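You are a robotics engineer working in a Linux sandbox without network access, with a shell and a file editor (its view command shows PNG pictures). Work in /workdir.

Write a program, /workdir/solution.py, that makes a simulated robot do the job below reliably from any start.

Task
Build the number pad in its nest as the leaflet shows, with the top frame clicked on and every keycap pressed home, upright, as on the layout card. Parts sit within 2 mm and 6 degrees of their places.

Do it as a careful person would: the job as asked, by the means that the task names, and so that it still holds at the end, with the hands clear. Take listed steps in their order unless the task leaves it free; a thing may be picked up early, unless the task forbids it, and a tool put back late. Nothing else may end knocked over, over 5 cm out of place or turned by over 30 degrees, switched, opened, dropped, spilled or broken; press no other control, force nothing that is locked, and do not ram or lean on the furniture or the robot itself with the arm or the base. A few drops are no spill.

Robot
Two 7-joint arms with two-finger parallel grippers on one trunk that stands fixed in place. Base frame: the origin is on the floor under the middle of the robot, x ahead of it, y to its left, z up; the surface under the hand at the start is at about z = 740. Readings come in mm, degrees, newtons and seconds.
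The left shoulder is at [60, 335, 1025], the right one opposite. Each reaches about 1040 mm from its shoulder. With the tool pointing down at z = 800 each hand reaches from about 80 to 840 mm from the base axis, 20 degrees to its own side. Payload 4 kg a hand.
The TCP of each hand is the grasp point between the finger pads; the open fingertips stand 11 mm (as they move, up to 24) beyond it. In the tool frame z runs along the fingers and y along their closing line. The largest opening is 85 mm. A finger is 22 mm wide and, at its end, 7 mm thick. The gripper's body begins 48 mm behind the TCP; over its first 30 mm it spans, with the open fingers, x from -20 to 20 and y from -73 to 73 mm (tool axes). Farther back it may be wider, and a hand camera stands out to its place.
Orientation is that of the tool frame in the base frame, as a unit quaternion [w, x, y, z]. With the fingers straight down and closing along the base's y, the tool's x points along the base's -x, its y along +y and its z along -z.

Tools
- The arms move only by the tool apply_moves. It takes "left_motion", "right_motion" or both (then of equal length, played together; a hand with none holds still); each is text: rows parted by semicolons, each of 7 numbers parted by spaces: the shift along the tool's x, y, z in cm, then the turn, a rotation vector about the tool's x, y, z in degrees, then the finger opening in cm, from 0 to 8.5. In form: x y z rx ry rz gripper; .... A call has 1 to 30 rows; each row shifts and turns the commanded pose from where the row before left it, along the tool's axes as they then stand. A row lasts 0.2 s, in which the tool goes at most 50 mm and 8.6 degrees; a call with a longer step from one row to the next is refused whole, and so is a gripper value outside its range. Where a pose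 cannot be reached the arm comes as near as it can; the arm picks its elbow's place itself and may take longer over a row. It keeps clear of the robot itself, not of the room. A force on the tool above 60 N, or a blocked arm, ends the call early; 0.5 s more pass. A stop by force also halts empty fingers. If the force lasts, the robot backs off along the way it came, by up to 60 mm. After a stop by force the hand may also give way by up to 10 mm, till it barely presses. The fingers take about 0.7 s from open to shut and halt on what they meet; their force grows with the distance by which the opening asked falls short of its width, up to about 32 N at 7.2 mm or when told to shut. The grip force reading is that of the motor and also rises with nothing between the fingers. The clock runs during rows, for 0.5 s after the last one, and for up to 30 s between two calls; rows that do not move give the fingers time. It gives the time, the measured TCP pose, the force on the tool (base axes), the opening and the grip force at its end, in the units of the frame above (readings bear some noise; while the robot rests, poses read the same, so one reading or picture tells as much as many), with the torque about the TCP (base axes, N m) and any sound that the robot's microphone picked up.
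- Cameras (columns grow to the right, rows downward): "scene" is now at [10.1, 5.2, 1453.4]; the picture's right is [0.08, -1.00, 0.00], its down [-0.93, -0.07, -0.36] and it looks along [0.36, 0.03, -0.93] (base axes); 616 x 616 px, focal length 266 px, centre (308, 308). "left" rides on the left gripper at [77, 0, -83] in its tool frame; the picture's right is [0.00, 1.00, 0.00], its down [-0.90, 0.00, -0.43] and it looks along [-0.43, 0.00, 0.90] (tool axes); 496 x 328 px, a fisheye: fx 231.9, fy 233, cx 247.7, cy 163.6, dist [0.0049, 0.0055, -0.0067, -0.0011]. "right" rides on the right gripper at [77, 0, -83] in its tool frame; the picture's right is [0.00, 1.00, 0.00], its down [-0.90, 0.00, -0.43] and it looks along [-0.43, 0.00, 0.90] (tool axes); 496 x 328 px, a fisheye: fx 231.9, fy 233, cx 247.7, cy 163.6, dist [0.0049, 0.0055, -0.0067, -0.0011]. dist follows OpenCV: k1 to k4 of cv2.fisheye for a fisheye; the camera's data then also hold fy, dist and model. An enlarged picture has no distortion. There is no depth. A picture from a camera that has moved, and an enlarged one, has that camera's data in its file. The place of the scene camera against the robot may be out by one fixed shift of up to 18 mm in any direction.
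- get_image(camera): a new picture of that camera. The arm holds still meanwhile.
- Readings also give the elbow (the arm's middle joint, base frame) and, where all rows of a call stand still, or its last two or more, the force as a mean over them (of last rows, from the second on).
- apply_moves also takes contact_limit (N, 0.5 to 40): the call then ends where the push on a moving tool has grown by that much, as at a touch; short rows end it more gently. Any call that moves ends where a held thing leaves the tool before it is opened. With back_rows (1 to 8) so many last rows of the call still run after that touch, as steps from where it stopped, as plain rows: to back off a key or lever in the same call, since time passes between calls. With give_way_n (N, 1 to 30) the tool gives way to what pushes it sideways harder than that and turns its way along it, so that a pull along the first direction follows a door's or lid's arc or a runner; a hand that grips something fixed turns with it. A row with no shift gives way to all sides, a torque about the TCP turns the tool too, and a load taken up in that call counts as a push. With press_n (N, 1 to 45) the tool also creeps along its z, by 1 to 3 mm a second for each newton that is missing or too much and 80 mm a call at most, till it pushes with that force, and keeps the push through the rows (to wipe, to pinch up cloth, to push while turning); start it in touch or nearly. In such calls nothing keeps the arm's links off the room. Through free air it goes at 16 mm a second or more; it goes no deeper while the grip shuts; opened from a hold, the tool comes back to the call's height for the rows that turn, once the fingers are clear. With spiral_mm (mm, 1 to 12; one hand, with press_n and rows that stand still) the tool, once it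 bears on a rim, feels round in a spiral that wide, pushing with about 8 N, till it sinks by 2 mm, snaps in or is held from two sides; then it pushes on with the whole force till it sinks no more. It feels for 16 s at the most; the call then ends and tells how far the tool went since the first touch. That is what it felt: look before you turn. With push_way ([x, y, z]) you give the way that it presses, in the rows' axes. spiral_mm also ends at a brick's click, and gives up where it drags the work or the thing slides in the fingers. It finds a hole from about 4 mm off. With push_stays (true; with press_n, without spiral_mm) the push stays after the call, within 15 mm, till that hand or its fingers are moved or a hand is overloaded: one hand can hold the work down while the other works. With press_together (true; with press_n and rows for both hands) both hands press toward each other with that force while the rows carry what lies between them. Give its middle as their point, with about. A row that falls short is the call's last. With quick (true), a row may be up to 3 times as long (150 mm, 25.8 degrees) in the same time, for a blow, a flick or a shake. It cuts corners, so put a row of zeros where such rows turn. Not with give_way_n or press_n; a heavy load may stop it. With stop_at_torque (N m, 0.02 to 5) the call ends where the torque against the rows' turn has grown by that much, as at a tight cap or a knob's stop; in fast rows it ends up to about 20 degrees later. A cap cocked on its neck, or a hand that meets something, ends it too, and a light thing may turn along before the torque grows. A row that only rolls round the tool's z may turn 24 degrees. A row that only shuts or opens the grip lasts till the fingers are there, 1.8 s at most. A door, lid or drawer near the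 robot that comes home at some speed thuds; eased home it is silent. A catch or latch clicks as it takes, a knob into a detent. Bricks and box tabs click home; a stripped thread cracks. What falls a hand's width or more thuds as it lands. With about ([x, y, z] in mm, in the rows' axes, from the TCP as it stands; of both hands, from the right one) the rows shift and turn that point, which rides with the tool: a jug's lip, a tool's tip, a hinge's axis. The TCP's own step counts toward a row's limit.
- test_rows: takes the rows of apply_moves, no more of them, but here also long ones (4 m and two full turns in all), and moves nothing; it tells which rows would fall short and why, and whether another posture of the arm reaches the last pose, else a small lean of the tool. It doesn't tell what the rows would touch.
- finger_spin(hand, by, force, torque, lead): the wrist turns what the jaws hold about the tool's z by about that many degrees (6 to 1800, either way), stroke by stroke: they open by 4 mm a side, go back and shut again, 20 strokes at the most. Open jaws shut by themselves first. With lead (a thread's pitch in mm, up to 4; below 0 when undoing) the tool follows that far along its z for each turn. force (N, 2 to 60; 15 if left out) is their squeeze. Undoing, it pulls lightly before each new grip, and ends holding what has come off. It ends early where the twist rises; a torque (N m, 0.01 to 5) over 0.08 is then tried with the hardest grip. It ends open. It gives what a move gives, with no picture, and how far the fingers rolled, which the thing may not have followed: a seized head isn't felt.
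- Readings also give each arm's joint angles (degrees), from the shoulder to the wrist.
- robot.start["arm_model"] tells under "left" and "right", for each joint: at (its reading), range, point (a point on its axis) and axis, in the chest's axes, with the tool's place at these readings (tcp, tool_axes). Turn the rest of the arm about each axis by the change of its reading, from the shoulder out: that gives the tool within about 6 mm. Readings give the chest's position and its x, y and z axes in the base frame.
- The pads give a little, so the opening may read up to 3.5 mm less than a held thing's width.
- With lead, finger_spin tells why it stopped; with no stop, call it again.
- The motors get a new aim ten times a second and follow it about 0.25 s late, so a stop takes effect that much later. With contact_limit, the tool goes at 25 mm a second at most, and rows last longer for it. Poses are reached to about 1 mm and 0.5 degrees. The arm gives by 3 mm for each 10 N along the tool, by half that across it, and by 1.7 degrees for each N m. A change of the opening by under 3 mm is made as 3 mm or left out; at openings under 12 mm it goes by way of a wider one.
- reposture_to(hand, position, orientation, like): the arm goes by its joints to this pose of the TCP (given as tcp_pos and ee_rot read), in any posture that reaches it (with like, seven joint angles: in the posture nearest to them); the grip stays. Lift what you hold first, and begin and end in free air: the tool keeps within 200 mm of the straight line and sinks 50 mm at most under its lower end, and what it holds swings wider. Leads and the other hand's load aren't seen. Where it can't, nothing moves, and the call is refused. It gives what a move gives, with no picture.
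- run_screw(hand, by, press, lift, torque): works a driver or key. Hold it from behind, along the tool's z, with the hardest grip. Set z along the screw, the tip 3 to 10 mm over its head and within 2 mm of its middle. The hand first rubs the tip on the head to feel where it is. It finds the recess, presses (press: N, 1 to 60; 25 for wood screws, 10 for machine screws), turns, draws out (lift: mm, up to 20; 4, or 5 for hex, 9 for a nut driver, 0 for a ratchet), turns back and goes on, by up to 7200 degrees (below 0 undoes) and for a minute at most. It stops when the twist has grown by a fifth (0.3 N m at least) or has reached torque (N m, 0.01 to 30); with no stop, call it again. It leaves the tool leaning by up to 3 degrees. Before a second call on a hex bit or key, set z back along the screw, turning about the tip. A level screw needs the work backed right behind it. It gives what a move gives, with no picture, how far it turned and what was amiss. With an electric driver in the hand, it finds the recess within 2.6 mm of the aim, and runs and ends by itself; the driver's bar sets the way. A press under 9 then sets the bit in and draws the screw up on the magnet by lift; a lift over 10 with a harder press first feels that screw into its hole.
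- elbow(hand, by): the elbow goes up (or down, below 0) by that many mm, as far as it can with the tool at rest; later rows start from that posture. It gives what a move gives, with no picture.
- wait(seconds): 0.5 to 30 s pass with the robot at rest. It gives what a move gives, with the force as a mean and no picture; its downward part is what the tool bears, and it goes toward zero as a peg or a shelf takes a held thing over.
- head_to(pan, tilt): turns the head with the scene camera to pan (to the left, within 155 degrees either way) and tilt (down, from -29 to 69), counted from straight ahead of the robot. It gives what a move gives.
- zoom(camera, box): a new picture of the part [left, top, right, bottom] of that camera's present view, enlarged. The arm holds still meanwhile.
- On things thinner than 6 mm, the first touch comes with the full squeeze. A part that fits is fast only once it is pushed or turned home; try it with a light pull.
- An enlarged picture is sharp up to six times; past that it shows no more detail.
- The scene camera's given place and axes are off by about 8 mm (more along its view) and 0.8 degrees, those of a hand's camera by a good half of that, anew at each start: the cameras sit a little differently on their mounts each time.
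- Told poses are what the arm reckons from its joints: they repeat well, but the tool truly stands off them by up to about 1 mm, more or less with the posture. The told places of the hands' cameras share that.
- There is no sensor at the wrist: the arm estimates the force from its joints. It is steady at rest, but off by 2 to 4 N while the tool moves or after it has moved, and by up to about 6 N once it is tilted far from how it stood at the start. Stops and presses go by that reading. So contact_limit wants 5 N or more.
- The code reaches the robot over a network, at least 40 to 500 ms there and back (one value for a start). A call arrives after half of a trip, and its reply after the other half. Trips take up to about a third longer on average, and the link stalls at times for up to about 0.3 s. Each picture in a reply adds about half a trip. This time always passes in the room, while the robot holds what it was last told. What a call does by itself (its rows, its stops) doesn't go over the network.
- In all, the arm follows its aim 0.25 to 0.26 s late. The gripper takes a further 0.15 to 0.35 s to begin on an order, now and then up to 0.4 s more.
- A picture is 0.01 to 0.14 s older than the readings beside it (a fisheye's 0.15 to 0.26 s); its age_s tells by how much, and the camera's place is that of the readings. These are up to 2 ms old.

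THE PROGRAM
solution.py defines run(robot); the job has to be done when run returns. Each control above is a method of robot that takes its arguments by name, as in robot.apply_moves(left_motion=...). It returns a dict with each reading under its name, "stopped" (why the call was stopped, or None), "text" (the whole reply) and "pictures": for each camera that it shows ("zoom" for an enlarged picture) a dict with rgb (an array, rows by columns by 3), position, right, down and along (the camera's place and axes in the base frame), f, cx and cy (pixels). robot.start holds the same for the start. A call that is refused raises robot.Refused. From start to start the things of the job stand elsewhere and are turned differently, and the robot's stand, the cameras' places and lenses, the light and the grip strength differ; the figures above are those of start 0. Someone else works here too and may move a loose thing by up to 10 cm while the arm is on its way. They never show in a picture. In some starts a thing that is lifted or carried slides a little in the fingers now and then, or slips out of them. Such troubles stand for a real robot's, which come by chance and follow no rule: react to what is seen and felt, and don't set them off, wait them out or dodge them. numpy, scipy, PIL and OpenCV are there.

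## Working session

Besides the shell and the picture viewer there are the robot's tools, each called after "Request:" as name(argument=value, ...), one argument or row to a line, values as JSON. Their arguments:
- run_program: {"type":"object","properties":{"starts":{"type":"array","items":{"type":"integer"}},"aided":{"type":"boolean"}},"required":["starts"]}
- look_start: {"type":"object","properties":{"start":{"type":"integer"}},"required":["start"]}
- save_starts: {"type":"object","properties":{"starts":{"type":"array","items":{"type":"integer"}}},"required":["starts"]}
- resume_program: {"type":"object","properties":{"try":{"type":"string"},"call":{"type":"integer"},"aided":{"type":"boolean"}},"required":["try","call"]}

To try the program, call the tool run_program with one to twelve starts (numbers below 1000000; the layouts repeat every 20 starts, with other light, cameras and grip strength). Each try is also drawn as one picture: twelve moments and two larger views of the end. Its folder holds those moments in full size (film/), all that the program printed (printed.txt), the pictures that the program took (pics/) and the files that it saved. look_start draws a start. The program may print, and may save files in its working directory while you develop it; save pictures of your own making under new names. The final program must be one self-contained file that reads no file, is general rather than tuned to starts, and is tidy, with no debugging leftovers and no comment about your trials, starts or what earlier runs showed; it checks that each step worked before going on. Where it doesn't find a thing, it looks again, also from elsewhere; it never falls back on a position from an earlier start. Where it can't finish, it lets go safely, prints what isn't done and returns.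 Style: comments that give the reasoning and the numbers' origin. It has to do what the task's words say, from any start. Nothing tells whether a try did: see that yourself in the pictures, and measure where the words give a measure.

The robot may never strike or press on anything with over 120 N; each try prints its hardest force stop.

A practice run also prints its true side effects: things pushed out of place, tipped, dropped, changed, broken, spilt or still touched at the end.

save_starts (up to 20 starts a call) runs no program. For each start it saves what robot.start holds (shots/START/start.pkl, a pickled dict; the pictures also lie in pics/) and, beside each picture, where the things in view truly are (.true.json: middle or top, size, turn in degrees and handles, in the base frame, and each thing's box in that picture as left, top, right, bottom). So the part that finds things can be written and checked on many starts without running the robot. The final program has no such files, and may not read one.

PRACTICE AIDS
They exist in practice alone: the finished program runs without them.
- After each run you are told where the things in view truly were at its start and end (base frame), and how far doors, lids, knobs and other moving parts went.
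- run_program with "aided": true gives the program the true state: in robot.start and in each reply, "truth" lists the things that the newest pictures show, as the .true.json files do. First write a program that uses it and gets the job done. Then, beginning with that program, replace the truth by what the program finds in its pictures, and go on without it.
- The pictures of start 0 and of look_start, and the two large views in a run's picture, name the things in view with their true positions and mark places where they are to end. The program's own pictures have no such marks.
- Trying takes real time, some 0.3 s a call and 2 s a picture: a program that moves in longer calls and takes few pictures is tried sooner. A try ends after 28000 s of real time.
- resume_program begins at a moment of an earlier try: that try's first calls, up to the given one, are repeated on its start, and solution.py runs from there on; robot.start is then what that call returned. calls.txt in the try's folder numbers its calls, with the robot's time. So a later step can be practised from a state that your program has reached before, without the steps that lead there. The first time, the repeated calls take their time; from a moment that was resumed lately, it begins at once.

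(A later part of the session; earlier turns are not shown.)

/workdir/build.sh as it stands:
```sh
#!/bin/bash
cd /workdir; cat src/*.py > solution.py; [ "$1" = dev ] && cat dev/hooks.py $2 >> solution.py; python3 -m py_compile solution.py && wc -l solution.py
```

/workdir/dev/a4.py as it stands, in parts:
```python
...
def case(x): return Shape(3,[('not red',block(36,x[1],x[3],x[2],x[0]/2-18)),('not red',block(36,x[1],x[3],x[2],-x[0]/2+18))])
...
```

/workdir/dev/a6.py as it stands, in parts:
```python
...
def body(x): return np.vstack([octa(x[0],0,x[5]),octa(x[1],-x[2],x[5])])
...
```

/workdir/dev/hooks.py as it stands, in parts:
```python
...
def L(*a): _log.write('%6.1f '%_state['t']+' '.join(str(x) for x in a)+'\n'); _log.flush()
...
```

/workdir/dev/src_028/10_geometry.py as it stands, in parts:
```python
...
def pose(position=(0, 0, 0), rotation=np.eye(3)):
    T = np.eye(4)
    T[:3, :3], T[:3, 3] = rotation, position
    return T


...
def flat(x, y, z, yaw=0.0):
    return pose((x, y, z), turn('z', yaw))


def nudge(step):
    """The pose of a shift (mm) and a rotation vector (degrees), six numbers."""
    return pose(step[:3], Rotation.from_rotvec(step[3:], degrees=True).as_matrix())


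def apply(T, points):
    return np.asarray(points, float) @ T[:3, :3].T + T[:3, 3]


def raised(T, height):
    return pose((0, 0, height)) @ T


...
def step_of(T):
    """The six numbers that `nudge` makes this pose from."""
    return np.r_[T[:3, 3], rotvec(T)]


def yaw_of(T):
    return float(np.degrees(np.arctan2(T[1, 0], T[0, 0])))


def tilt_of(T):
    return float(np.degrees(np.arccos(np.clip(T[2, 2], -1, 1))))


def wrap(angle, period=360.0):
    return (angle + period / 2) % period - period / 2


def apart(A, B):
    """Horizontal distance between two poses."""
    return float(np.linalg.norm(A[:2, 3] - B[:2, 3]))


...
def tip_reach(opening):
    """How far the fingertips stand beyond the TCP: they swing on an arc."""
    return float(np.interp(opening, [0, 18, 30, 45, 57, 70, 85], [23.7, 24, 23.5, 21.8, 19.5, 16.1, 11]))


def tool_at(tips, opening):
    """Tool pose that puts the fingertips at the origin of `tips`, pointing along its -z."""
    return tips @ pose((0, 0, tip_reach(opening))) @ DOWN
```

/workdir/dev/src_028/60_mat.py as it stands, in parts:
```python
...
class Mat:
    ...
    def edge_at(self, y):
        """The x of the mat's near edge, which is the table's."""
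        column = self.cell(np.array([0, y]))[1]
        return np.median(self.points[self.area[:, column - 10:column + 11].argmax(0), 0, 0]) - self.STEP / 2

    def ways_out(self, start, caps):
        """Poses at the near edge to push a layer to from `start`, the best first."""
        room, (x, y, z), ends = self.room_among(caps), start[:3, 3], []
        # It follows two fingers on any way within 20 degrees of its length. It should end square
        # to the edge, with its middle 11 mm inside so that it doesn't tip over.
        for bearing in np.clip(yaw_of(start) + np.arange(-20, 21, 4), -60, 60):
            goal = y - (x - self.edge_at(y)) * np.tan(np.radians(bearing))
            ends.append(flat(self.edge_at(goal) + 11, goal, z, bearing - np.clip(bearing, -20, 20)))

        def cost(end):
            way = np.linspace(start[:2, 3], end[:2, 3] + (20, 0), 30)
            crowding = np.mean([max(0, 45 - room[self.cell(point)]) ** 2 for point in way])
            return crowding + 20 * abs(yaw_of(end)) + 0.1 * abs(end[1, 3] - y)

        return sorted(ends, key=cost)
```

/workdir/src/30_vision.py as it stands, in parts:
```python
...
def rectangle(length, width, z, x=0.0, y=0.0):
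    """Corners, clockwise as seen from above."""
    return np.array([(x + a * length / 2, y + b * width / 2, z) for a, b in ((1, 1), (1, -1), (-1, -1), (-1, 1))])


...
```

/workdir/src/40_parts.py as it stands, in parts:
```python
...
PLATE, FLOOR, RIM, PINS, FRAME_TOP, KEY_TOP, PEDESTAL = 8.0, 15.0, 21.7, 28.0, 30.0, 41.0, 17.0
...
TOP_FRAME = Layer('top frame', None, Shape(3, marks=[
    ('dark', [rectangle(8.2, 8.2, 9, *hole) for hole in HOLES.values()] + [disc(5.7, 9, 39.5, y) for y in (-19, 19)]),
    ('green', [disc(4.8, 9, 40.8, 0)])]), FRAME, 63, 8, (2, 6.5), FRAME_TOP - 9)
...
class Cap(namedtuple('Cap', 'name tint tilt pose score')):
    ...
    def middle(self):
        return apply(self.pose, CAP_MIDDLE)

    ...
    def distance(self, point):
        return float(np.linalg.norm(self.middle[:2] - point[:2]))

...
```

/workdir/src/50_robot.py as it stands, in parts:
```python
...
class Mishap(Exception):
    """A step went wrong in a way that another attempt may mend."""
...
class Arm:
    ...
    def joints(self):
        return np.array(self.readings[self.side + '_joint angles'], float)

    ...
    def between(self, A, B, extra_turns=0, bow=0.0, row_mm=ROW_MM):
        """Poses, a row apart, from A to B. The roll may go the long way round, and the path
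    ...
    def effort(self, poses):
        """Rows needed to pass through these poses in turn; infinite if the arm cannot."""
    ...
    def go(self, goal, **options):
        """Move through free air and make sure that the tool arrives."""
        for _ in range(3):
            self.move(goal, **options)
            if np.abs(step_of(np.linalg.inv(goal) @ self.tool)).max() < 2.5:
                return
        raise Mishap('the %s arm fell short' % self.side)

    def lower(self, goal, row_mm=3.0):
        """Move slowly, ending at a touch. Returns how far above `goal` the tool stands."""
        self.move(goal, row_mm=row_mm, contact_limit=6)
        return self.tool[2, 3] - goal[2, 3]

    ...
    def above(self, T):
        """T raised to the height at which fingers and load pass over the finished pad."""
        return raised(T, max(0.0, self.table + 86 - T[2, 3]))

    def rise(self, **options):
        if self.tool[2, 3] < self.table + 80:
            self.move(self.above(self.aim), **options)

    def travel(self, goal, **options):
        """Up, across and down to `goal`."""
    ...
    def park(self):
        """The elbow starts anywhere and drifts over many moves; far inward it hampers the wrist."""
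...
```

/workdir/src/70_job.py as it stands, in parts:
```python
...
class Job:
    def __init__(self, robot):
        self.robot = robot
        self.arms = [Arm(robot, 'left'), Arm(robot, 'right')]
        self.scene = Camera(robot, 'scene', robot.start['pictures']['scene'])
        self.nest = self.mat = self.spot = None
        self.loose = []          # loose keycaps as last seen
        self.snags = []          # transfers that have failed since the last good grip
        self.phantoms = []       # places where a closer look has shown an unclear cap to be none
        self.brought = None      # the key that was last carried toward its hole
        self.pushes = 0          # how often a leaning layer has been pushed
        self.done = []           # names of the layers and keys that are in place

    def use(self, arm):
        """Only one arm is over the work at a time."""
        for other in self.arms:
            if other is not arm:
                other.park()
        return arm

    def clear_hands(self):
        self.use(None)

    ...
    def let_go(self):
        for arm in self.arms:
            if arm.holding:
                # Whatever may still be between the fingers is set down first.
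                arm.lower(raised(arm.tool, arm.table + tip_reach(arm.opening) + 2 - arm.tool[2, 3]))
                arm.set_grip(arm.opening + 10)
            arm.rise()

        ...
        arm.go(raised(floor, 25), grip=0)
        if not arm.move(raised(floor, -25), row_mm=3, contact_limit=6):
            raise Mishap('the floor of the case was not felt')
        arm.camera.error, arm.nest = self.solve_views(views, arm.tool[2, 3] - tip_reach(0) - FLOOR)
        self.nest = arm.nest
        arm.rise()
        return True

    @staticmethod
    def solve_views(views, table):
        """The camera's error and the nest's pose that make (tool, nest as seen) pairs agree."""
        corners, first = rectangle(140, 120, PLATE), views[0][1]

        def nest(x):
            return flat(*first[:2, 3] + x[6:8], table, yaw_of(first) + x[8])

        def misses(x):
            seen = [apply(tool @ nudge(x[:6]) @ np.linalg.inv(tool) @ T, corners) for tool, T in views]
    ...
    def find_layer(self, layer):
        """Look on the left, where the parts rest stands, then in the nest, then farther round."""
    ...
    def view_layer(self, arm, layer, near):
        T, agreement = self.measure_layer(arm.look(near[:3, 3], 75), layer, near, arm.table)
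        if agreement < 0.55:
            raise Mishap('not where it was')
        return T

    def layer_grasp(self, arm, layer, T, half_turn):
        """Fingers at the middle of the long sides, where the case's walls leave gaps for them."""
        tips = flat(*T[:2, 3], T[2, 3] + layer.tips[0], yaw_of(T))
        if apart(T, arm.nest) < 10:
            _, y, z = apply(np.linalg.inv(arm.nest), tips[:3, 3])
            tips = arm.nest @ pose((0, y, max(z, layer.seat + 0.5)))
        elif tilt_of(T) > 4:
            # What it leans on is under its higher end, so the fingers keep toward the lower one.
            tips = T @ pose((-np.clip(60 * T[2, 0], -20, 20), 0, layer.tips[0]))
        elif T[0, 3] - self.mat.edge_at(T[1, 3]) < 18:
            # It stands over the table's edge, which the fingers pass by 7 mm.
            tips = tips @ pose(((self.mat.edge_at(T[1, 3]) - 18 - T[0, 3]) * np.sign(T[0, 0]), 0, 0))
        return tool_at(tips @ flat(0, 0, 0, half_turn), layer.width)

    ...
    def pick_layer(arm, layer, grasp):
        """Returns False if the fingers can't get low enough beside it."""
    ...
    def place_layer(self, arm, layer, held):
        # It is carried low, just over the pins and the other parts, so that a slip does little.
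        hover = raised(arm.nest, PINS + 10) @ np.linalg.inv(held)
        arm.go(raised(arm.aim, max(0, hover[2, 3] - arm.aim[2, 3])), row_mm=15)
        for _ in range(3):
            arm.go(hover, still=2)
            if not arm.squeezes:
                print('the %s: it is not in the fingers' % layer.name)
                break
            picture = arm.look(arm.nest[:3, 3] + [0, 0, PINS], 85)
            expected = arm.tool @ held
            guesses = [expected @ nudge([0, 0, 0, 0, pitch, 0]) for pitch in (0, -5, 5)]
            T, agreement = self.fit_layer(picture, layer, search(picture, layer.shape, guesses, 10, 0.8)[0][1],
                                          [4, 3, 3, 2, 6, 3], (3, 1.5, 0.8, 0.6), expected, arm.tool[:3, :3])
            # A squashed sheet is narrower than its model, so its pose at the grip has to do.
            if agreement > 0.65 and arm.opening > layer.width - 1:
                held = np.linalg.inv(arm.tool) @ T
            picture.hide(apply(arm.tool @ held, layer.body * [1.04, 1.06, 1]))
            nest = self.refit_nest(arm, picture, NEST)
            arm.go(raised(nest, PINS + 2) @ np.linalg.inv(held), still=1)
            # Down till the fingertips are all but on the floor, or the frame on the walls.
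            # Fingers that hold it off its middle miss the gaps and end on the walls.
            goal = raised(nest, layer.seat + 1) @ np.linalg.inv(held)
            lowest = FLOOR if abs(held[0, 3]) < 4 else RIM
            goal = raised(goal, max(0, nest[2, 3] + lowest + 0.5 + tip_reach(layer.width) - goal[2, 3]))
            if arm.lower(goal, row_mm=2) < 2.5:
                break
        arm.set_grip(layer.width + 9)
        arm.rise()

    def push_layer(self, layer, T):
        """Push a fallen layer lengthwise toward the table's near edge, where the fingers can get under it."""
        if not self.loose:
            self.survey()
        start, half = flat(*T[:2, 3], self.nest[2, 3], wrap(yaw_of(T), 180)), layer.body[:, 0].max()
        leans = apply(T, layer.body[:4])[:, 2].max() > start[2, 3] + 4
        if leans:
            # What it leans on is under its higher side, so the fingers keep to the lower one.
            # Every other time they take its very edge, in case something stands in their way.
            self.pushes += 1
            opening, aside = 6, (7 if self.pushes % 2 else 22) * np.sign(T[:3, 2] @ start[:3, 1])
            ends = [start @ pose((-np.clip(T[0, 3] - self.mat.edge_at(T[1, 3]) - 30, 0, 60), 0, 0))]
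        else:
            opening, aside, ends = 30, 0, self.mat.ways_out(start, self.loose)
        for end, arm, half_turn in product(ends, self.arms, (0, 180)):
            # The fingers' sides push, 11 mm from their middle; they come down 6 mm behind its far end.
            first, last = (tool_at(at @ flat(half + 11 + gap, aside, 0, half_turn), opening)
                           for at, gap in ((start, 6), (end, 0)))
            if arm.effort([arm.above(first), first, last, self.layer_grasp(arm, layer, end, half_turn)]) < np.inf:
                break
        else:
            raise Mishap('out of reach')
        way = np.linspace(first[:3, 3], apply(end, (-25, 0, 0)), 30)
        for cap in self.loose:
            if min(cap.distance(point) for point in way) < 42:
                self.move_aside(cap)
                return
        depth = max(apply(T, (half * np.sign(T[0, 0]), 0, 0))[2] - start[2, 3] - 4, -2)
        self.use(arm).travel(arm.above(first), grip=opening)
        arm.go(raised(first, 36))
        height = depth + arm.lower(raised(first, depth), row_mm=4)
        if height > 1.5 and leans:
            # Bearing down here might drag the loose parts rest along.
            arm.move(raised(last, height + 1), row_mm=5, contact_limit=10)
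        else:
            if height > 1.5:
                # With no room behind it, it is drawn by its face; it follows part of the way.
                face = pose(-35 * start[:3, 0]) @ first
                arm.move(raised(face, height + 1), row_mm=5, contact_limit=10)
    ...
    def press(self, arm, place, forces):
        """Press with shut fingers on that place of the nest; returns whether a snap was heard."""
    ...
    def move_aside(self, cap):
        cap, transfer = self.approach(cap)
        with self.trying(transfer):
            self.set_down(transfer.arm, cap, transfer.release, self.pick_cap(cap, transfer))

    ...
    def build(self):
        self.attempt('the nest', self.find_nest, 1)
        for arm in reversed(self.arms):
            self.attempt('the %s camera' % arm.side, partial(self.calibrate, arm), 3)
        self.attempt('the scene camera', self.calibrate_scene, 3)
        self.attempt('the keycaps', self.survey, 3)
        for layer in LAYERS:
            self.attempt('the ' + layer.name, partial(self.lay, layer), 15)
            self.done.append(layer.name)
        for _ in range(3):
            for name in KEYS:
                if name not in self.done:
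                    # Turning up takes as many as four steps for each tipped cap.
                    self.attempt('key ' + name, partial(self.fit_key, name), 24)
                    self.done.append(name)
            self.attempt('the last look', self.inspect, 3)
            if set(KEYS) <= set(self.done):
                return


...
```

```bash
cd /workdir; grep -n "pick_layer" runs/029_start60/log.txt | cut -c1-330 | tail -8; cat > dev/e15.py <<'E'
# which leaned poses reach into the gap between table and stand
def _t():
    def b(self):
        self.clear_hands()
        arm=self.arms[0]
        for y in (90,-30,220):
          for lean in (0,15,25,35,45):
            def P(x0,dz): return tool_at(flat(x0,y,740+dz)@nudge([0,0,0,0,lean,0])@pose((-11,0,0)),57)
            e=arm.effort([arm.above(P(176,-4)),P(176,-4)])
            if e==np.inf: L('RES',y,lean,'model says no'); continue
            try:
                arm.travel(arm.above(P(176,-4)),grip=69)
                out=[]
                for x0 in (180,176,172):
                    path=arm.between(arm.aim,P(x0,10),row_mm=20); path+=arm.between(path[-1],P(x0,-5),row_mm=2)
                    steps=[step_of(np.linalg.inv(A)@B) for A,B in zip([arm.aim]+path,path)]
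                    r=self.robot.test_rows(left_motion=';'.join(' '.join('%.4f'%v for v in(*s[:3]/10,*s[3:],6.9)) for s in steps))
                    out.append('%d (%d rows): %s'%(x0,len(steps),r['text'][:200].replace('\n',' ')))
                arm.go(P(176,14)); s=arm.lower(P(176,-4))
                L('RES',y,lean,'effort %.0f short %.1f'%(e,s),arm.joints.round(),*['\n     '+o for o in out]); arm.rise()
            except Mishap as m: L('RES',y,lean,'mishap',m); arm.rise()
          arm.park()
    Job.build=b
_t()
E
./build.sh dev dev/e15.py
```

```text
769: 401.1   l pick_layer<lay<w3 [263.1  90.  771. ] yaw 0 err [-0.66  0.2   0.5 ] open 68.8/0N F [-0.  0. -0.] q [ 21  39 -39 130  56  29  74]  
770: 402.3   l rise<pick_layer<lay [262.7  90.3 825.7] yaw 0 err [-0.84  0.45 -0.5 ] open 68.8/0N F [-0.  1.  1.] q [ 13  33 -51 128  43  38  85]  
961: 434.0   l travel<pick_layer<lay [166.   88.6 826.5] yaw -0 err [0.23 0.15 0.3 ] open 68.8/0N F [0. 1. 2.] q [ 29  28 -49 136  41  33  69]  
962: 435.3   l go<travel<pick_layer [165.8  88.8 768.7] yaw 0 err [ 0.03  0.35 -0.96] open 68.8/0N F [0. 0. 0.] q [ 43  35 -31 139  60  20  53]  
963: 437.1   l lower<pick_layer<lay [165.9  88.8 760.7] yaw -0 err [0.13 0.35 5.04] open 68.8/0N F [-1.  1.  0.] q [ 45  36 -28 140  64  17  49]  
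964: 438.1   l set_grip<pick_layer<lay [165.8  88.7 760.8] yaw -0  open 68.8/0N F [-1.  1.  0.] q [ 45  36 -28 140  64  17  49]  
965: 439.1   l pick_layer<lay<w3 [165.6  88.4 775.3] yaw -0 err [-0.21 -0.14  0.6 ] open 68.8/0N F [-0.  0. -0.] q [ 41  34 -33 139  58  21  54]  
966: 440.2   l rise<pick_layer<lay [165.8  88.6 826.6] yaw -0 err [0.04 0.1  0.4 ] open 68.8/0N F [ 1.  1. -0.] q [ 28  28 -50 136  42  32  69]  
1763 solution.py
```

Request:
run_program(
  starts=[60],
  aided=true,
)

```text
start 60: the program ran to its end; ended at 115 s after 96 calls; force stops 0; side effects: none; picture: runs/034_start60/film.png
truly, at the start (base frame, mm): green membrane middle [378.0, 255.0, 757.0], turned -73.0 degrees; blue dome sheet middle [404.0, 170.0, 759.0], turned -73.0 degrees; top frame middle [353.0, 339.0, 761.0], turned -73.0 degrees; seven keycap middle [306.0, -148.0, 749.0], turned -71.0 degrees; eight keycap middle [347.0, -62.0, 749.0], turned 72.0 degrees; nine keycap middle [508.0, 66.0, 749.0], turned 140.0 degrees; four keycap middle [277.0, -225.0, 749.0], turned -160.0 degrees; five keycap middle [299.0, -2.0, 749.0], turned 108.0 degrees; six keycap middle [508.0, -312.0, 749.0], turned 91.0 degrees; one keycap middle [553.0, -93.0, 749.0], turned 171.0 degrees; two keycap middle [540.0, -145.0, 749.0], turned 114.0 degrees; three keycap middle [500.0, -171.0, 749.0], turned 121.0 degrees; zero keycap middle [497.0, 111.0, 749.0], turned -83.0 degrees; delete keycap middle [326.0, -352.0, 749.0], turned -156.0 degrees; enter keycap middle [285.0, -352.0, 749.0], turned -146.0 degrees; key layout card middle [704.0, -240.0, 873.0], turned -70.0 degrees
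truly, at the end (base frame, mm): green membrane middle [378.0, 255.0, 757.0], turned -73.0 degrees; blue dome sheet middle [404.0, 170.0, 759.0], turned -73.0 degrees; top frame middle [353.0, 339.0, 761.0], turned -73.0 degrees; seven keycap middle [306.0, -148.0, 749.0], turned -71.0 degrees; eight keycap middle [347.0, -62.0, 749.0], turned 72.0 degrees; nine keycap middle [508.0, 66.0, 749.0], turned 140.0 degrees; four keycap middle [277.0, -225.0, 749.0], turned -160.0 degrees; five keycap middle [299.0, -2.0, 749.0], turned 108.0 degrees; six keycap middle [508.0, -312.0, 749.0], turned 91.0 degrees; one keycap middle [553.0, -93.0, 749.0], turned 171.0 degrees; two keycap middle [540.0, -145.0, 749.0], turned 114.0 degrees; three keycap middle [500.0, -171.0, 749.0], turned 121.0 degrees; zero keycap middle [497.0, 111.0, 749.0], turned -83.0 degrees; delete keycap middle [326.0, -352.0, 749.0], turned -156.0 degrees; enter keycap middle [285.0, -352.0, 749.0], turned -146.0 degrees; blue dome box middle [375.0, -570.0, 748.0], turned -90.0 degrees
Not done: green membrane, blue dome sheet, top frame, 7, 8, 9, 4, 5, 6, 1, 2, 3, 0, DEL, ENT
```

```bash
cd /workdir; grep -A3 "RES" runs/034_start60/log.txt | grep "RES\|^     1" | cut -c1-230
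```

```text
  14.1 RES 90 0 effort 13 short 4.9 [ 57.  33. -12. 140.  43.  10.  70.] 
     180 (13 rows): every row is in reach 
     176 (13 rows): every row is in reach 
     172 (13 rows): every row is in reach
  21.1 RES 90 15 effort 5 short 0.9 [ 27.  42. -34. 132.  25.  22. 101.] 
     180 (13 rows): every row is in reach 
     176 (13 rows): every row is in reach 
     172 (13 rows): every row is in reach
  27.8 RES 90 25 effort 4 short -0.1 [ 16.  49. -40. 125.  20.  32. 112.] 
     180 (13 rows): every row is in reach 
     176 (13 rows): every row is in reach 
     172 (13 rows): every row is in reach
  34.5 RES 90 35 effort 4 short 0.1 [  9.  57. -44. 118.  17.  43. 119.] 
     180 (13 rows): every row is in reach 
     176 (13 rows): every row is in reach 
     172 (13 rows): every row is in reach
  41.3 RES 90 45 effort 4 short -0.6 [  6.  65. -44. 111.  13.  52. 126.] 
     180 (13 rows): every row is in reach 
     176 (13 rows): every row is in reach 
     172 (13 rows): every row is in reach
  55.4 RES -30 0 effort 15 short 5.1 [ 49.  43. -34. 119.  47.  32.  62.] 
     180 (13 rows): every row is in reach 
     176 (13 rows): every row is in reach 
     172 (13 rows): every row is in reach
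  62.4 RES -30 15 effort 5 short 0.8 [ 32.  52. -46. 113.  35.  38.  83.] 
     180 (13 rows): every row is in reach 
     176 (13 rows): every row is in reach 
     172 (13 rows): every row is in reach
  69.2 RES -30 25 effort 4 short 0.4 [ 24.  59. -51. 107.  30.  45.  94.] 
     180 (13 rows): every row is in reach 
     176 (13 rows): every row is in reach 
     172 (13 rows): every row is in reach
  76.0 RES -30 35 effort 4 short -0.1 [ 18.  67. -55. 102.  25.  52. 102.] 
     180 (13 rows): every row is in reach 
     176 (13 rows): every row is in reach 
     172 (13 rows): every row is in reach
  82.5 RES -30 45 effort 4 short 0.1 [ 15.  75. -57.  95.  21.  60. 108.] 
     180 (13 rows): every row is in reach 
     176 (13 rows): every row is in reach 
     172 (13 rows): every row is in reach
  88.7 RES 220 0 model says no
  88.7 RES 220 15 model says no
  96.6 RES 220 25 effort 11 short 0.7 [ -9.  50. -46. 139.  42.  32. 106.] 
     180 (13 rows): every row is in reach 
     176 (13 rows): every row is in reach 
     172 (13 rows): every row is in reach
 103.4 RES 220 35 effort 4 short -0.1 [-14.  59. -50. 130.  36.  45. 116.] 
     180 (13 rows): every row is in reach 
     176 (13 rows): every row is in reach 
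     172 (13 rows): every row is in reach
 110.2 RES 220 45 effort 4 short -0.1 [-17.  67. -51. 122.  31.  56. 122.] 
     180 (13 rows): every row is in reach 
     176 (13 rows): every row is in reach 
     172 (13 rows): every row is in reach
```

```bash
cd /workdir; cp -r src dev/src_034; python3 - <<'E'
p='src/70_job.py'; s=open(p).read()
old=s[s.index("    def layer_grasp(self"):s.index("    @staticmethod\n    def pick_layer")]
new='''    def layer_grasps(self, layer, T, half_turn):
        """Tool poses that take the layer by its long sides, the best first."""
        tips = (T if tilt_of(T) > 4 else flat(*T[:3, 3], yaw_of(T))) @ pose((0, 0, layer.tips[0]))
        inside, way = T[0, 3] - self.mat.edge_at(T[1, 3]), np.sign(T[0, 0])
        if apart(T, self.nest) < 10:
            # The case's walls leave gaps for the fingers in the middle.
            _, y, z = apply(np.linalg.inv(self.nest), tips[:3, 3])
            places = [self.nest @ pose((0, y, max(z, layer.seat + 0.5)))]
        elif inside < 34 and layer is not TOP_FRAME:
            # It stands over the table's edge. The robot's own stand may be as near as 20 mm,
            # so the hand leans, and dips just one corner of each finger into the gap.
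            places = [tips @ nudge([-way * (inside + 8), 0, 0, 0, way * 30, 0]) @ pose((-way * 9, 0, 0))]
        else:
            # What it leans on is under its higher end, so the fingers try toward the lower one first.
            first = -np.clip(60 * T[2, 0], -20, 20) * (tilt_of(T) > 4)
            places = [tips @ pose((x, 0, 0)) for x in (first, 25, -25)]
            places = [place for place in places if place[2, 3] > self.nest[2, 3] - 1.5]
        return [tool_at(place @ flat(0, 0, 0, half_turn), layer.width) for place in places]

    @staticmethod
    def layer_hover(arm, layer, T, half_turn):
        return arm.above(tool_at(flat(*T[:3, 3], yaw_of(T) + half_turn), layer.width))

    def hand_for(self, layer, T):
        """The arm, and the half turn of its hand, that bring the layer from T to the case most easily."""
        efforts = {}
        for arm, half_turn in product(self.arms, (0, 180)):
            poses = [self.layer_hover(arm, layer, T, half_turn)]
            for grasp in self.layer_grasps(layer, T, half_turn)[:1]:
                poses += [grasp, arm.above(grasp), raised(arm.nest, PINS + 10) @ np.linalg.inv(T) @ grasp]
            efforts[arm, half_turn] = arm.effort(poses)
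        if min(efforts.values()) == np.inf:
            raise Mishap('out of reach')
        return min(efforts, key=efforts.get)

    def lay(self, layer):
        """One attempt to bring a layer from wherever it lies into the case."""
        T, misses = self.find_layer(layer), 0
        arm, half_turn = self.hand_for(layer, T)
        for _ in range(6):
            self.use(arm).travel(self.layer_hover(arm, layer, T, half_turn), grip=layer.width + 12, still=2)
            expected, T = T, self.view_layer(arm, layer, T)
            if abs(wrap(yaw_of(T) - yaw_of(expected))) > 45:
                arm, half_turn = self.hand_for(layer, T)
                continue
            # In the case no corner stands more than 2.5 mm off; one on a wall or pin is 6 mm up.
            off = apply(np.linalg.inv(raised(arm.nest, layer.seat)) @ T, layer.body) - layer.body
            if np.abs(off).max() < 3:
                return layer is not TOP_FRAME or self.press(arm, pose((0, 0, FRAME_TOP)), (32, 42))
            grasps = self.layer_grasps(layer, T, half_turn)[misses:]
            if not grasps:
                self.push_layer(layer, T)
                break
            if self.pick_layer(arm, layer, grasps[0]):
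                self.place_layer(arm, layer, np.linalg.inv(arm.tool) @ T)
                T, misses = raised(arm.nest, layer.seat), 0
            else:
                misses += 1
        return False

'''
s=s.replace(old,new)
old=s[s.index("            lowest = FLOOR if abs(held[0, 3])"):s.index("            if arm.lower(goal, row_mm=2) < 2.5:")]
new='''            tips = apply(np.linalg.inv(nest) @ goal, rectangle(22, 0, tip_reach(layer.width)))
            goal = raised(goal, max(0, (FLOOR if abs(tips[:, 0].mean()) < 4 else RIM) + 0.5 - tips[:, 2].min()))
'''
s=s.replace(old,new)
old=s[s.index("        leans = apply(T, layer.body[:4])"):s.index("        self.use(arm).travel(arm.above(first), grip=opening)")]
new='''        leans = apply(T, layer.body[:4])[:, 2].max() > start[2, 3] + 4
        # What it leans on is under its higher side, so the fingers keep to the lower one.
        # Every other time they take its very edge, in case something stands in their way.
        opening, aside = (6, (7, 22)[self.pushes % 2] * np.sign(T[:3, 2] @ start[:3, 1])) if leans else (30, 0)
        # The tips go 4 mm under its far end, but stay over the pedestals if it does: the parts rest is loose.
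        far_end = apply(T, np.sign(T[0, 0]) * np.array([half, aside, 0]))[2] - start[2, 3]
        depth, stroke = (max(far_end - 4, PEDESTAL + 1.5), 25) if far_end > PEDESTAL + 2 else (max(far_end - 4, -2), 60)
        if leans:
            ends = [start @ pose((-np.clip(T[0, 3] - self.mat.edge_at(T[1, 3]) - 30, 0, stroke), 0, 0))]
        else:
            ends = self.mat.ways_out(start, self.loose)
        for end, arm, half_turn in product(ends, self.arms, (0, 180)):
            # The fingers' sides push, 11 mm from their middle; they come down 6 mm behind its far end.
            first, last = (tool_at(at @ flat(half + 11 + gap, aside, 0, half_turn), opening)
                           for at, gap in ((start, 6), (end, 0)))
            if arm.effort([arm.above(first), first, last, *self.layer_grasps(layer, end, half_turn)]) < np.inf:
                break
        else:
            raise Mishap('out of reach')
        way = np.linspace(first[:3, 3], apply(end, (-25, 0, 0)), 30)
        for cap in self.loose:
            if cap.tilt is not None and min(cap.distance(point) for point in way) < 42:
                self.move_aside(cap)
                return
        self.pushes += 1
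'''
s=s.replace(old,new)
s=s.replace("# how often a leaning layer has been pushed","# how often a fallen layer has been pushed")
s=s.replace("partial(self.lay, layer), 15)","partial(self.lay, layer), 24)")
open(p,'w').write(s)
p='src/60_mat.py'; s=open(p).read()
s=s.replace("""        # to the edge, with its middle 11 mm inside so that it doesn't tip over.""","""        # to the edge and stand 21 mm over it.""")
s=s.replace("flat(self.edge_at(goal) + 11, goal","flat(self.edge_at(goal) + 26, goal")
open(p,'w').write(s)
E
grep -n "layer_grasp\b\|layer_grasp(" src/*.py dev/*.py; awk 'length>120' src/*.py; cat dev/a33.py; cat dev/a31.py
```

```text
dev/a9.py:16:        e=[a.effort([a.above(g),g,a.above(g),a.above(job.layer_grasp(a,l,raised(a.nest,15),h))]) for a in job.arms for h in(0,180) for g in[job.layer_grasp(a,l,T,h)]]
dev/e10.py:26:        g=self.layer_grasp(arm,layer,T,0)
dev/e11.py:16:            g=raised(self.layer_grasp(arm,layer,T,0),-depth)
dev/e12.py:15:            g=self.layer_grasp(arm,layer,T,0)
dev/e12.py:22:            a=raised(g,22); b=self.layer_grasp(arm,layer,raised(arm.nest,38),0); b[2,3]=a[2,3]
dev/e13.py:15:        g=self.layer_grasp(arm,layer,T,0)
dev/e7.py:8:                j.use(arm).travel(arm.above(j.layer_grasp(arm,layer,T,0 if abs(yaw_of(T))<90 else 180)),grip=69,still=2)
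dev/e7.py:22:        j.use(arm).travel(arm.above(j.layer_grasp(arm,layer,T,h)),grip=69,still=2); T=j.view_layer(arm,layer,T); held=j.pick_layer(arm,layer,T,h)
# normal-path check: new view_layer vs the recorded one
exec(open('dev/o2.py').read())
J=Job.__new__(Job); D=[]
for d in sys.argv[1:]:
    for r in recs(d):
        if not r['who'].startswith('view_layer') or not r['fits']: continue
        layer=[l for l in LAYERS if l.name not in r['done']][0]
        old=max(r['fits'],key=lambda f:f[5]); table=r['nest'][0][2,3]
        if old[5]<0.8 or tilt_of(old[3])>2: continue
        T,a=J.measure_layer(recpic(r),layer,flat(*r['point'],yaw_of(r['fits'][0][4])),table)
        e=step_of(np.linalg.inv(old[3])@T); D.append(np.r_[e,a-old[5]])
        if np.abs(e).max()>0.6: print(d,r['n'],layer.name,old[5],a,e)
print(len(D),np.abs(D).max(0),np.std(D,0))
# find_layer on recorded scene pictures
exec(open('dev/o2.py').read())
J=Job.__new__(Job)
for d in sys.argv[1:]:
    R=recs(d); groups=[]; last=None
    for k,r in enumerate(R):
        if 'find_layer' in r['who'] and r['cam']=='scene':
            if last!=k-1: groups.append([])
            groups[-1].append(r); last=k
    seen=[]
    for g in groups:
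        layer=[l for l in LAYERS if l.name not in g[0]['done']][0]
        old=max([f for r in g for f in r['fits']],key=lambda f:f[5])
        nxt=[r for r in R[g[-1]['n']:] if r['who'].startswith('view_layer')][:1]
        ref=max(nxt[0]['fits'],key=lambda f:f[5]) if nxt and nxt[0]['fits'] else old
        if len(g)<3 or any(np.abs(ref[3]-o).max()<3 for o in seen): continue
        seen.append(ref[3]); J.nest=g[0]['nest'][0]
        J.scene_views=lambda *a:((r['point'],recpic(r,False)) for r in g[:5]); J.hand_views=lambda *a:[]
        t=time.time()
        try: T=step_of(J.find_layer(layer)).round()
        except Mishap: T=None
        print(d[4:],g[0]['n'],len(g),layer.name[:5],'hand %.2f'%ref[5],step_of(ref[3]).round(),'new',T,'%.0fs'%(time.time()-t),flush=True)
```

```bash
cd /workdir; python3 - <<'E'
p='src/70_job.py'; s=open(p).read()
s=s.replace("def layer_grasps(self, layer, T, half_turn):","def layer_grasps(self, arm, layer, T, half_turn):").replace("self.layer_grasps(layer,","self.layer_grasps(arm, layer,")
a=s.index("    def layer_grasps("); b=s.index("    @staticmethod\n    def layer_hover")
s=s[:a]+s[a:b].replace("self.nest[2, 3]","arm.table").replace("self.nest","arm.nest")+s[b:]
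open(p,'w').write(s)
E
awk 'length>120' src/*.py
sed "s/^J=Job.__new__(Job); D=\[\]/J=Job.__new__(Job); D=[]; DOME_SHEET.shape.solids=[('white',SHEET)]/" dev/a33.py > dev/a33w.py
sed "s/^J=Job.__new__(Job)$/J=Job.__new__(Job); DOME_SHEET.shape.solids=[('white',SHEET)]/" dev/a31.py > dev/a31w.py
R=$(cd runs; ls -d 028_* 030_start6[134] 030_start46 030_start55 018_*)
python3 dev/a33w.py $R > /tmp/w.txt 2>&1 & python3 dev/a33.py $R > /tmp/b.txt 2>&1; wait; tail -8 /tmp/w.txt; echo; tail -4 /tmp/b.txt
R=$(cd runs; ls -d 029_* 025_* 027_*)
python3 dev/a31w.py $R > /tmp/w.txt 2>&1 & python3 dev/a31.py $R > /tmp/b.txt 2>&1; wait; grep blue /tmp/w.txt; echo; grep blue /tmp/b.txt
```

```text
98 [0.21 0.02 0.32 0.08 0.2  0.02 0.02] [0.04 0.   0.06 0.01 0.04 0.   0.  ]

98 [0.21 0.01 0.32 0.03 0.2  0.02 0.01] [0.04 0.   0.06 0.   0.04 0.   0.  ]
start54 49 7 blue  hand 0.94 [465. -25. 750.  -0.   1.  -1.] new None 9s
start57 39 7 blue  hand 0.88 [502. 104. 763. -29.   0.   0.] new [503. 105. 759. -29.  -1.  -0.] 2s
start57 53 5 blue  hand 0.96 [449. 129. 751. -21.  -2.  -8.] new [447. 128. 752. -21.  -2.  -8.] 2s
start57 76 4 blue  hand 0.99 [297. 126. 739.  -0.   0.   1.] new [294. 124. 740.  -1.   1.   1.] 4s
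start57 86 4 blue  hand 1.00 [302. 126. 739.  -0.   0.   1.] new [299. 124. 740.  -1.   1.   1.] 4s
start42 37 3 blue  hand 1.00 [245.  51. 739.  -0.   0.  -1.] new [243.  51. 738.  -1.   1.  -1.] 3s
start53 31 7 blue  hand 0.91 [527.  15. 757. -27.  -0.  -0.] new [528.  15. 756. -27.  -1.  -1.] 2s
start53 39 7 blue  hand 0.94 [509.  17. 757. -30.  -1.  -2.] new [510.  17. 756. -30.  -1.  -2.] 2s
start53 47 5 blue  hand 0.91 [451.  29. 752. -19.  -2. -14.] new [451.  29. 751. -20.  -3. -14.] 2s
start53 56 7 blue  hand 0.98 [448.  30. 751. -21.  -1.  -5.] new [447.  30. 751. -22.  -1.  -5.] 2s
start54 36 3 blue  hand 1.00 [246.  96. 739.   0.   0.  -1.] new [ 252.   97.  734.  -17.    3. -179.] 1s
start57 31 4 blue  hand 1.00 [476. 145. 747. -12.  -2.   1.] new [473. 144. 749. -13.  -2.   1.] 1s
start47 41 4 blue  hand 1.00 [294.  28. 739.  -0.   0.   0.] new [412. 147. 758.  -5.   1. 175.] 1s
start50 37 4 blue  hand 1.00 [264.  50. 742.   1.  -3.  32.] new [263.  49. 740.   2.  -2.  32.] 4s
start50 51 4 blue  hand 1.00 [244.  42. 740.  -0.   0.   3.] new [242.  41. 738.  -1.   1.   3.] 4s
start51 55 4 blue  hand 1.00 [295. 122. 740.  -0.   0.   0.] new [294. 122. 740.  -1.   1.   0.] 4s
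start60 43 4 blue  hand 1.00 [292.  92. 739.  -0.   0.   1.] new [292.  92. 738.  -1.   0.   1.] 2s
start60 54 5 blue  hand 0.76 [195.  88. 740.  -0.   0.  -0.] new [194.  89. 739.  -2.  -1.  -0.] 8s
start60 60 5 blue  hand 0.50 [ 423. -142.  745.    1.   -0.   -0.] new [194.  88. 739.  -2.  -1.  -0.] 8s

start54 49 7 blue  hand 0.94 [465. -25. 750.  -0.   1.  -1.] new None 9s
start57 39 7 blue  hand 0.88 [502. 104. 763. -29.   0.   0.] new [505. 105. 757. -29.  -1.  -0.] 2s
start57 53 5 blue  hand 0.96 [449. 129. 751. -21.  -2.  -8.] new [447. 129. 751. -21.  -2.  -8.] 2s
start57 76 4 blue  hand 0.99 [297. 126. 739.  -0.   0.   1.] new [294. 124. 740.  -1.   1.   1.] 4s
start57 86 4 blue  hand 1.00 [302. 126. 739.  -0.   0.   1.] new [299. 124. 740.  -1.   1.   1.] 4s
start42 37 3 blue  hand 1.00 [245.  51. 739.  -0.   0.  -1.] new [243.  51. 738.  -1.   1.  -1.] 3s
start53 31 7 blue  hand 0.91 [527.  15. 757. -27.  -0.  -0.] new [529.  15. 755. -27.  -1.  -0.] 2s
start53 39 7 blue  hand 0.94 [509.  17. 757. -30.  -1.  -2.] new [511.  17. 754. -30.  -1.  -2.] 2s
start53 47 5 blue  hand 0.91 [451.  29. 752. -19.  -2. -14.] new [452.  29. 750. -20.  -3. -14.] 2s
start53 56 7 blue  hand 0.98 [448.  30. 751. -21.  -1.  -5.] new [448.  30. 750. -22.  -1.  -6.] 2s
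start54 36 3 blue  hand 1.00 [246.  96. 739.   0.   0.  -1.] new [ 252.   97.  734.  -17.    3. -179.] 1s
start57 31 4 blue  hand 1.00 [476. 145. 747. -12.  -2.   1.] new [474. 144. 748. -13.  -2.   1.] 2s
start47 41 4 blue  hand 1.00 [294.  28. 739.  -0.   0.   0.] new [293.  26. 738.  -0.   0.   1.] 4s
start50 37 4 blue  hand 1.00 [264.  50. 742.   1.  -3.  32.] new [263.  49. 740.   2.  -2.  32.] 4s
start50 51 4 blue  hand 1.00 [244.  42. 740.  -0.   0.   3.] new [242.  41. 738.  -1.   1.   3.] 4s
start51 55 4 blue  hand 1.00 [295. 122. 740.  -0.   0.   0.] new [294. 122. 740.  -1.   1.   0.] 4s
start60 43 4 blue  hand 1.00 [292.  92. 739.  -0.   0.   1.] new [292.  92. 740.  -1.   1.   1.] 4s
start60 54 5 blue  hand 0.76 [195.  88. 740.  -0.   0.  -0.] new [194.  89. 739.  -2.  -2.  -0.] 8s
start60 60 5 blue  hand 0.50 [ 423. -142.  745.    1.   -0.   -0.] new [ 443. -160.  748.   -3.    2.  -91.] 9s
```

```bash
cd /workdir; ./build.sh dev dev/e9.py
```

```text
1782 solution.py
```

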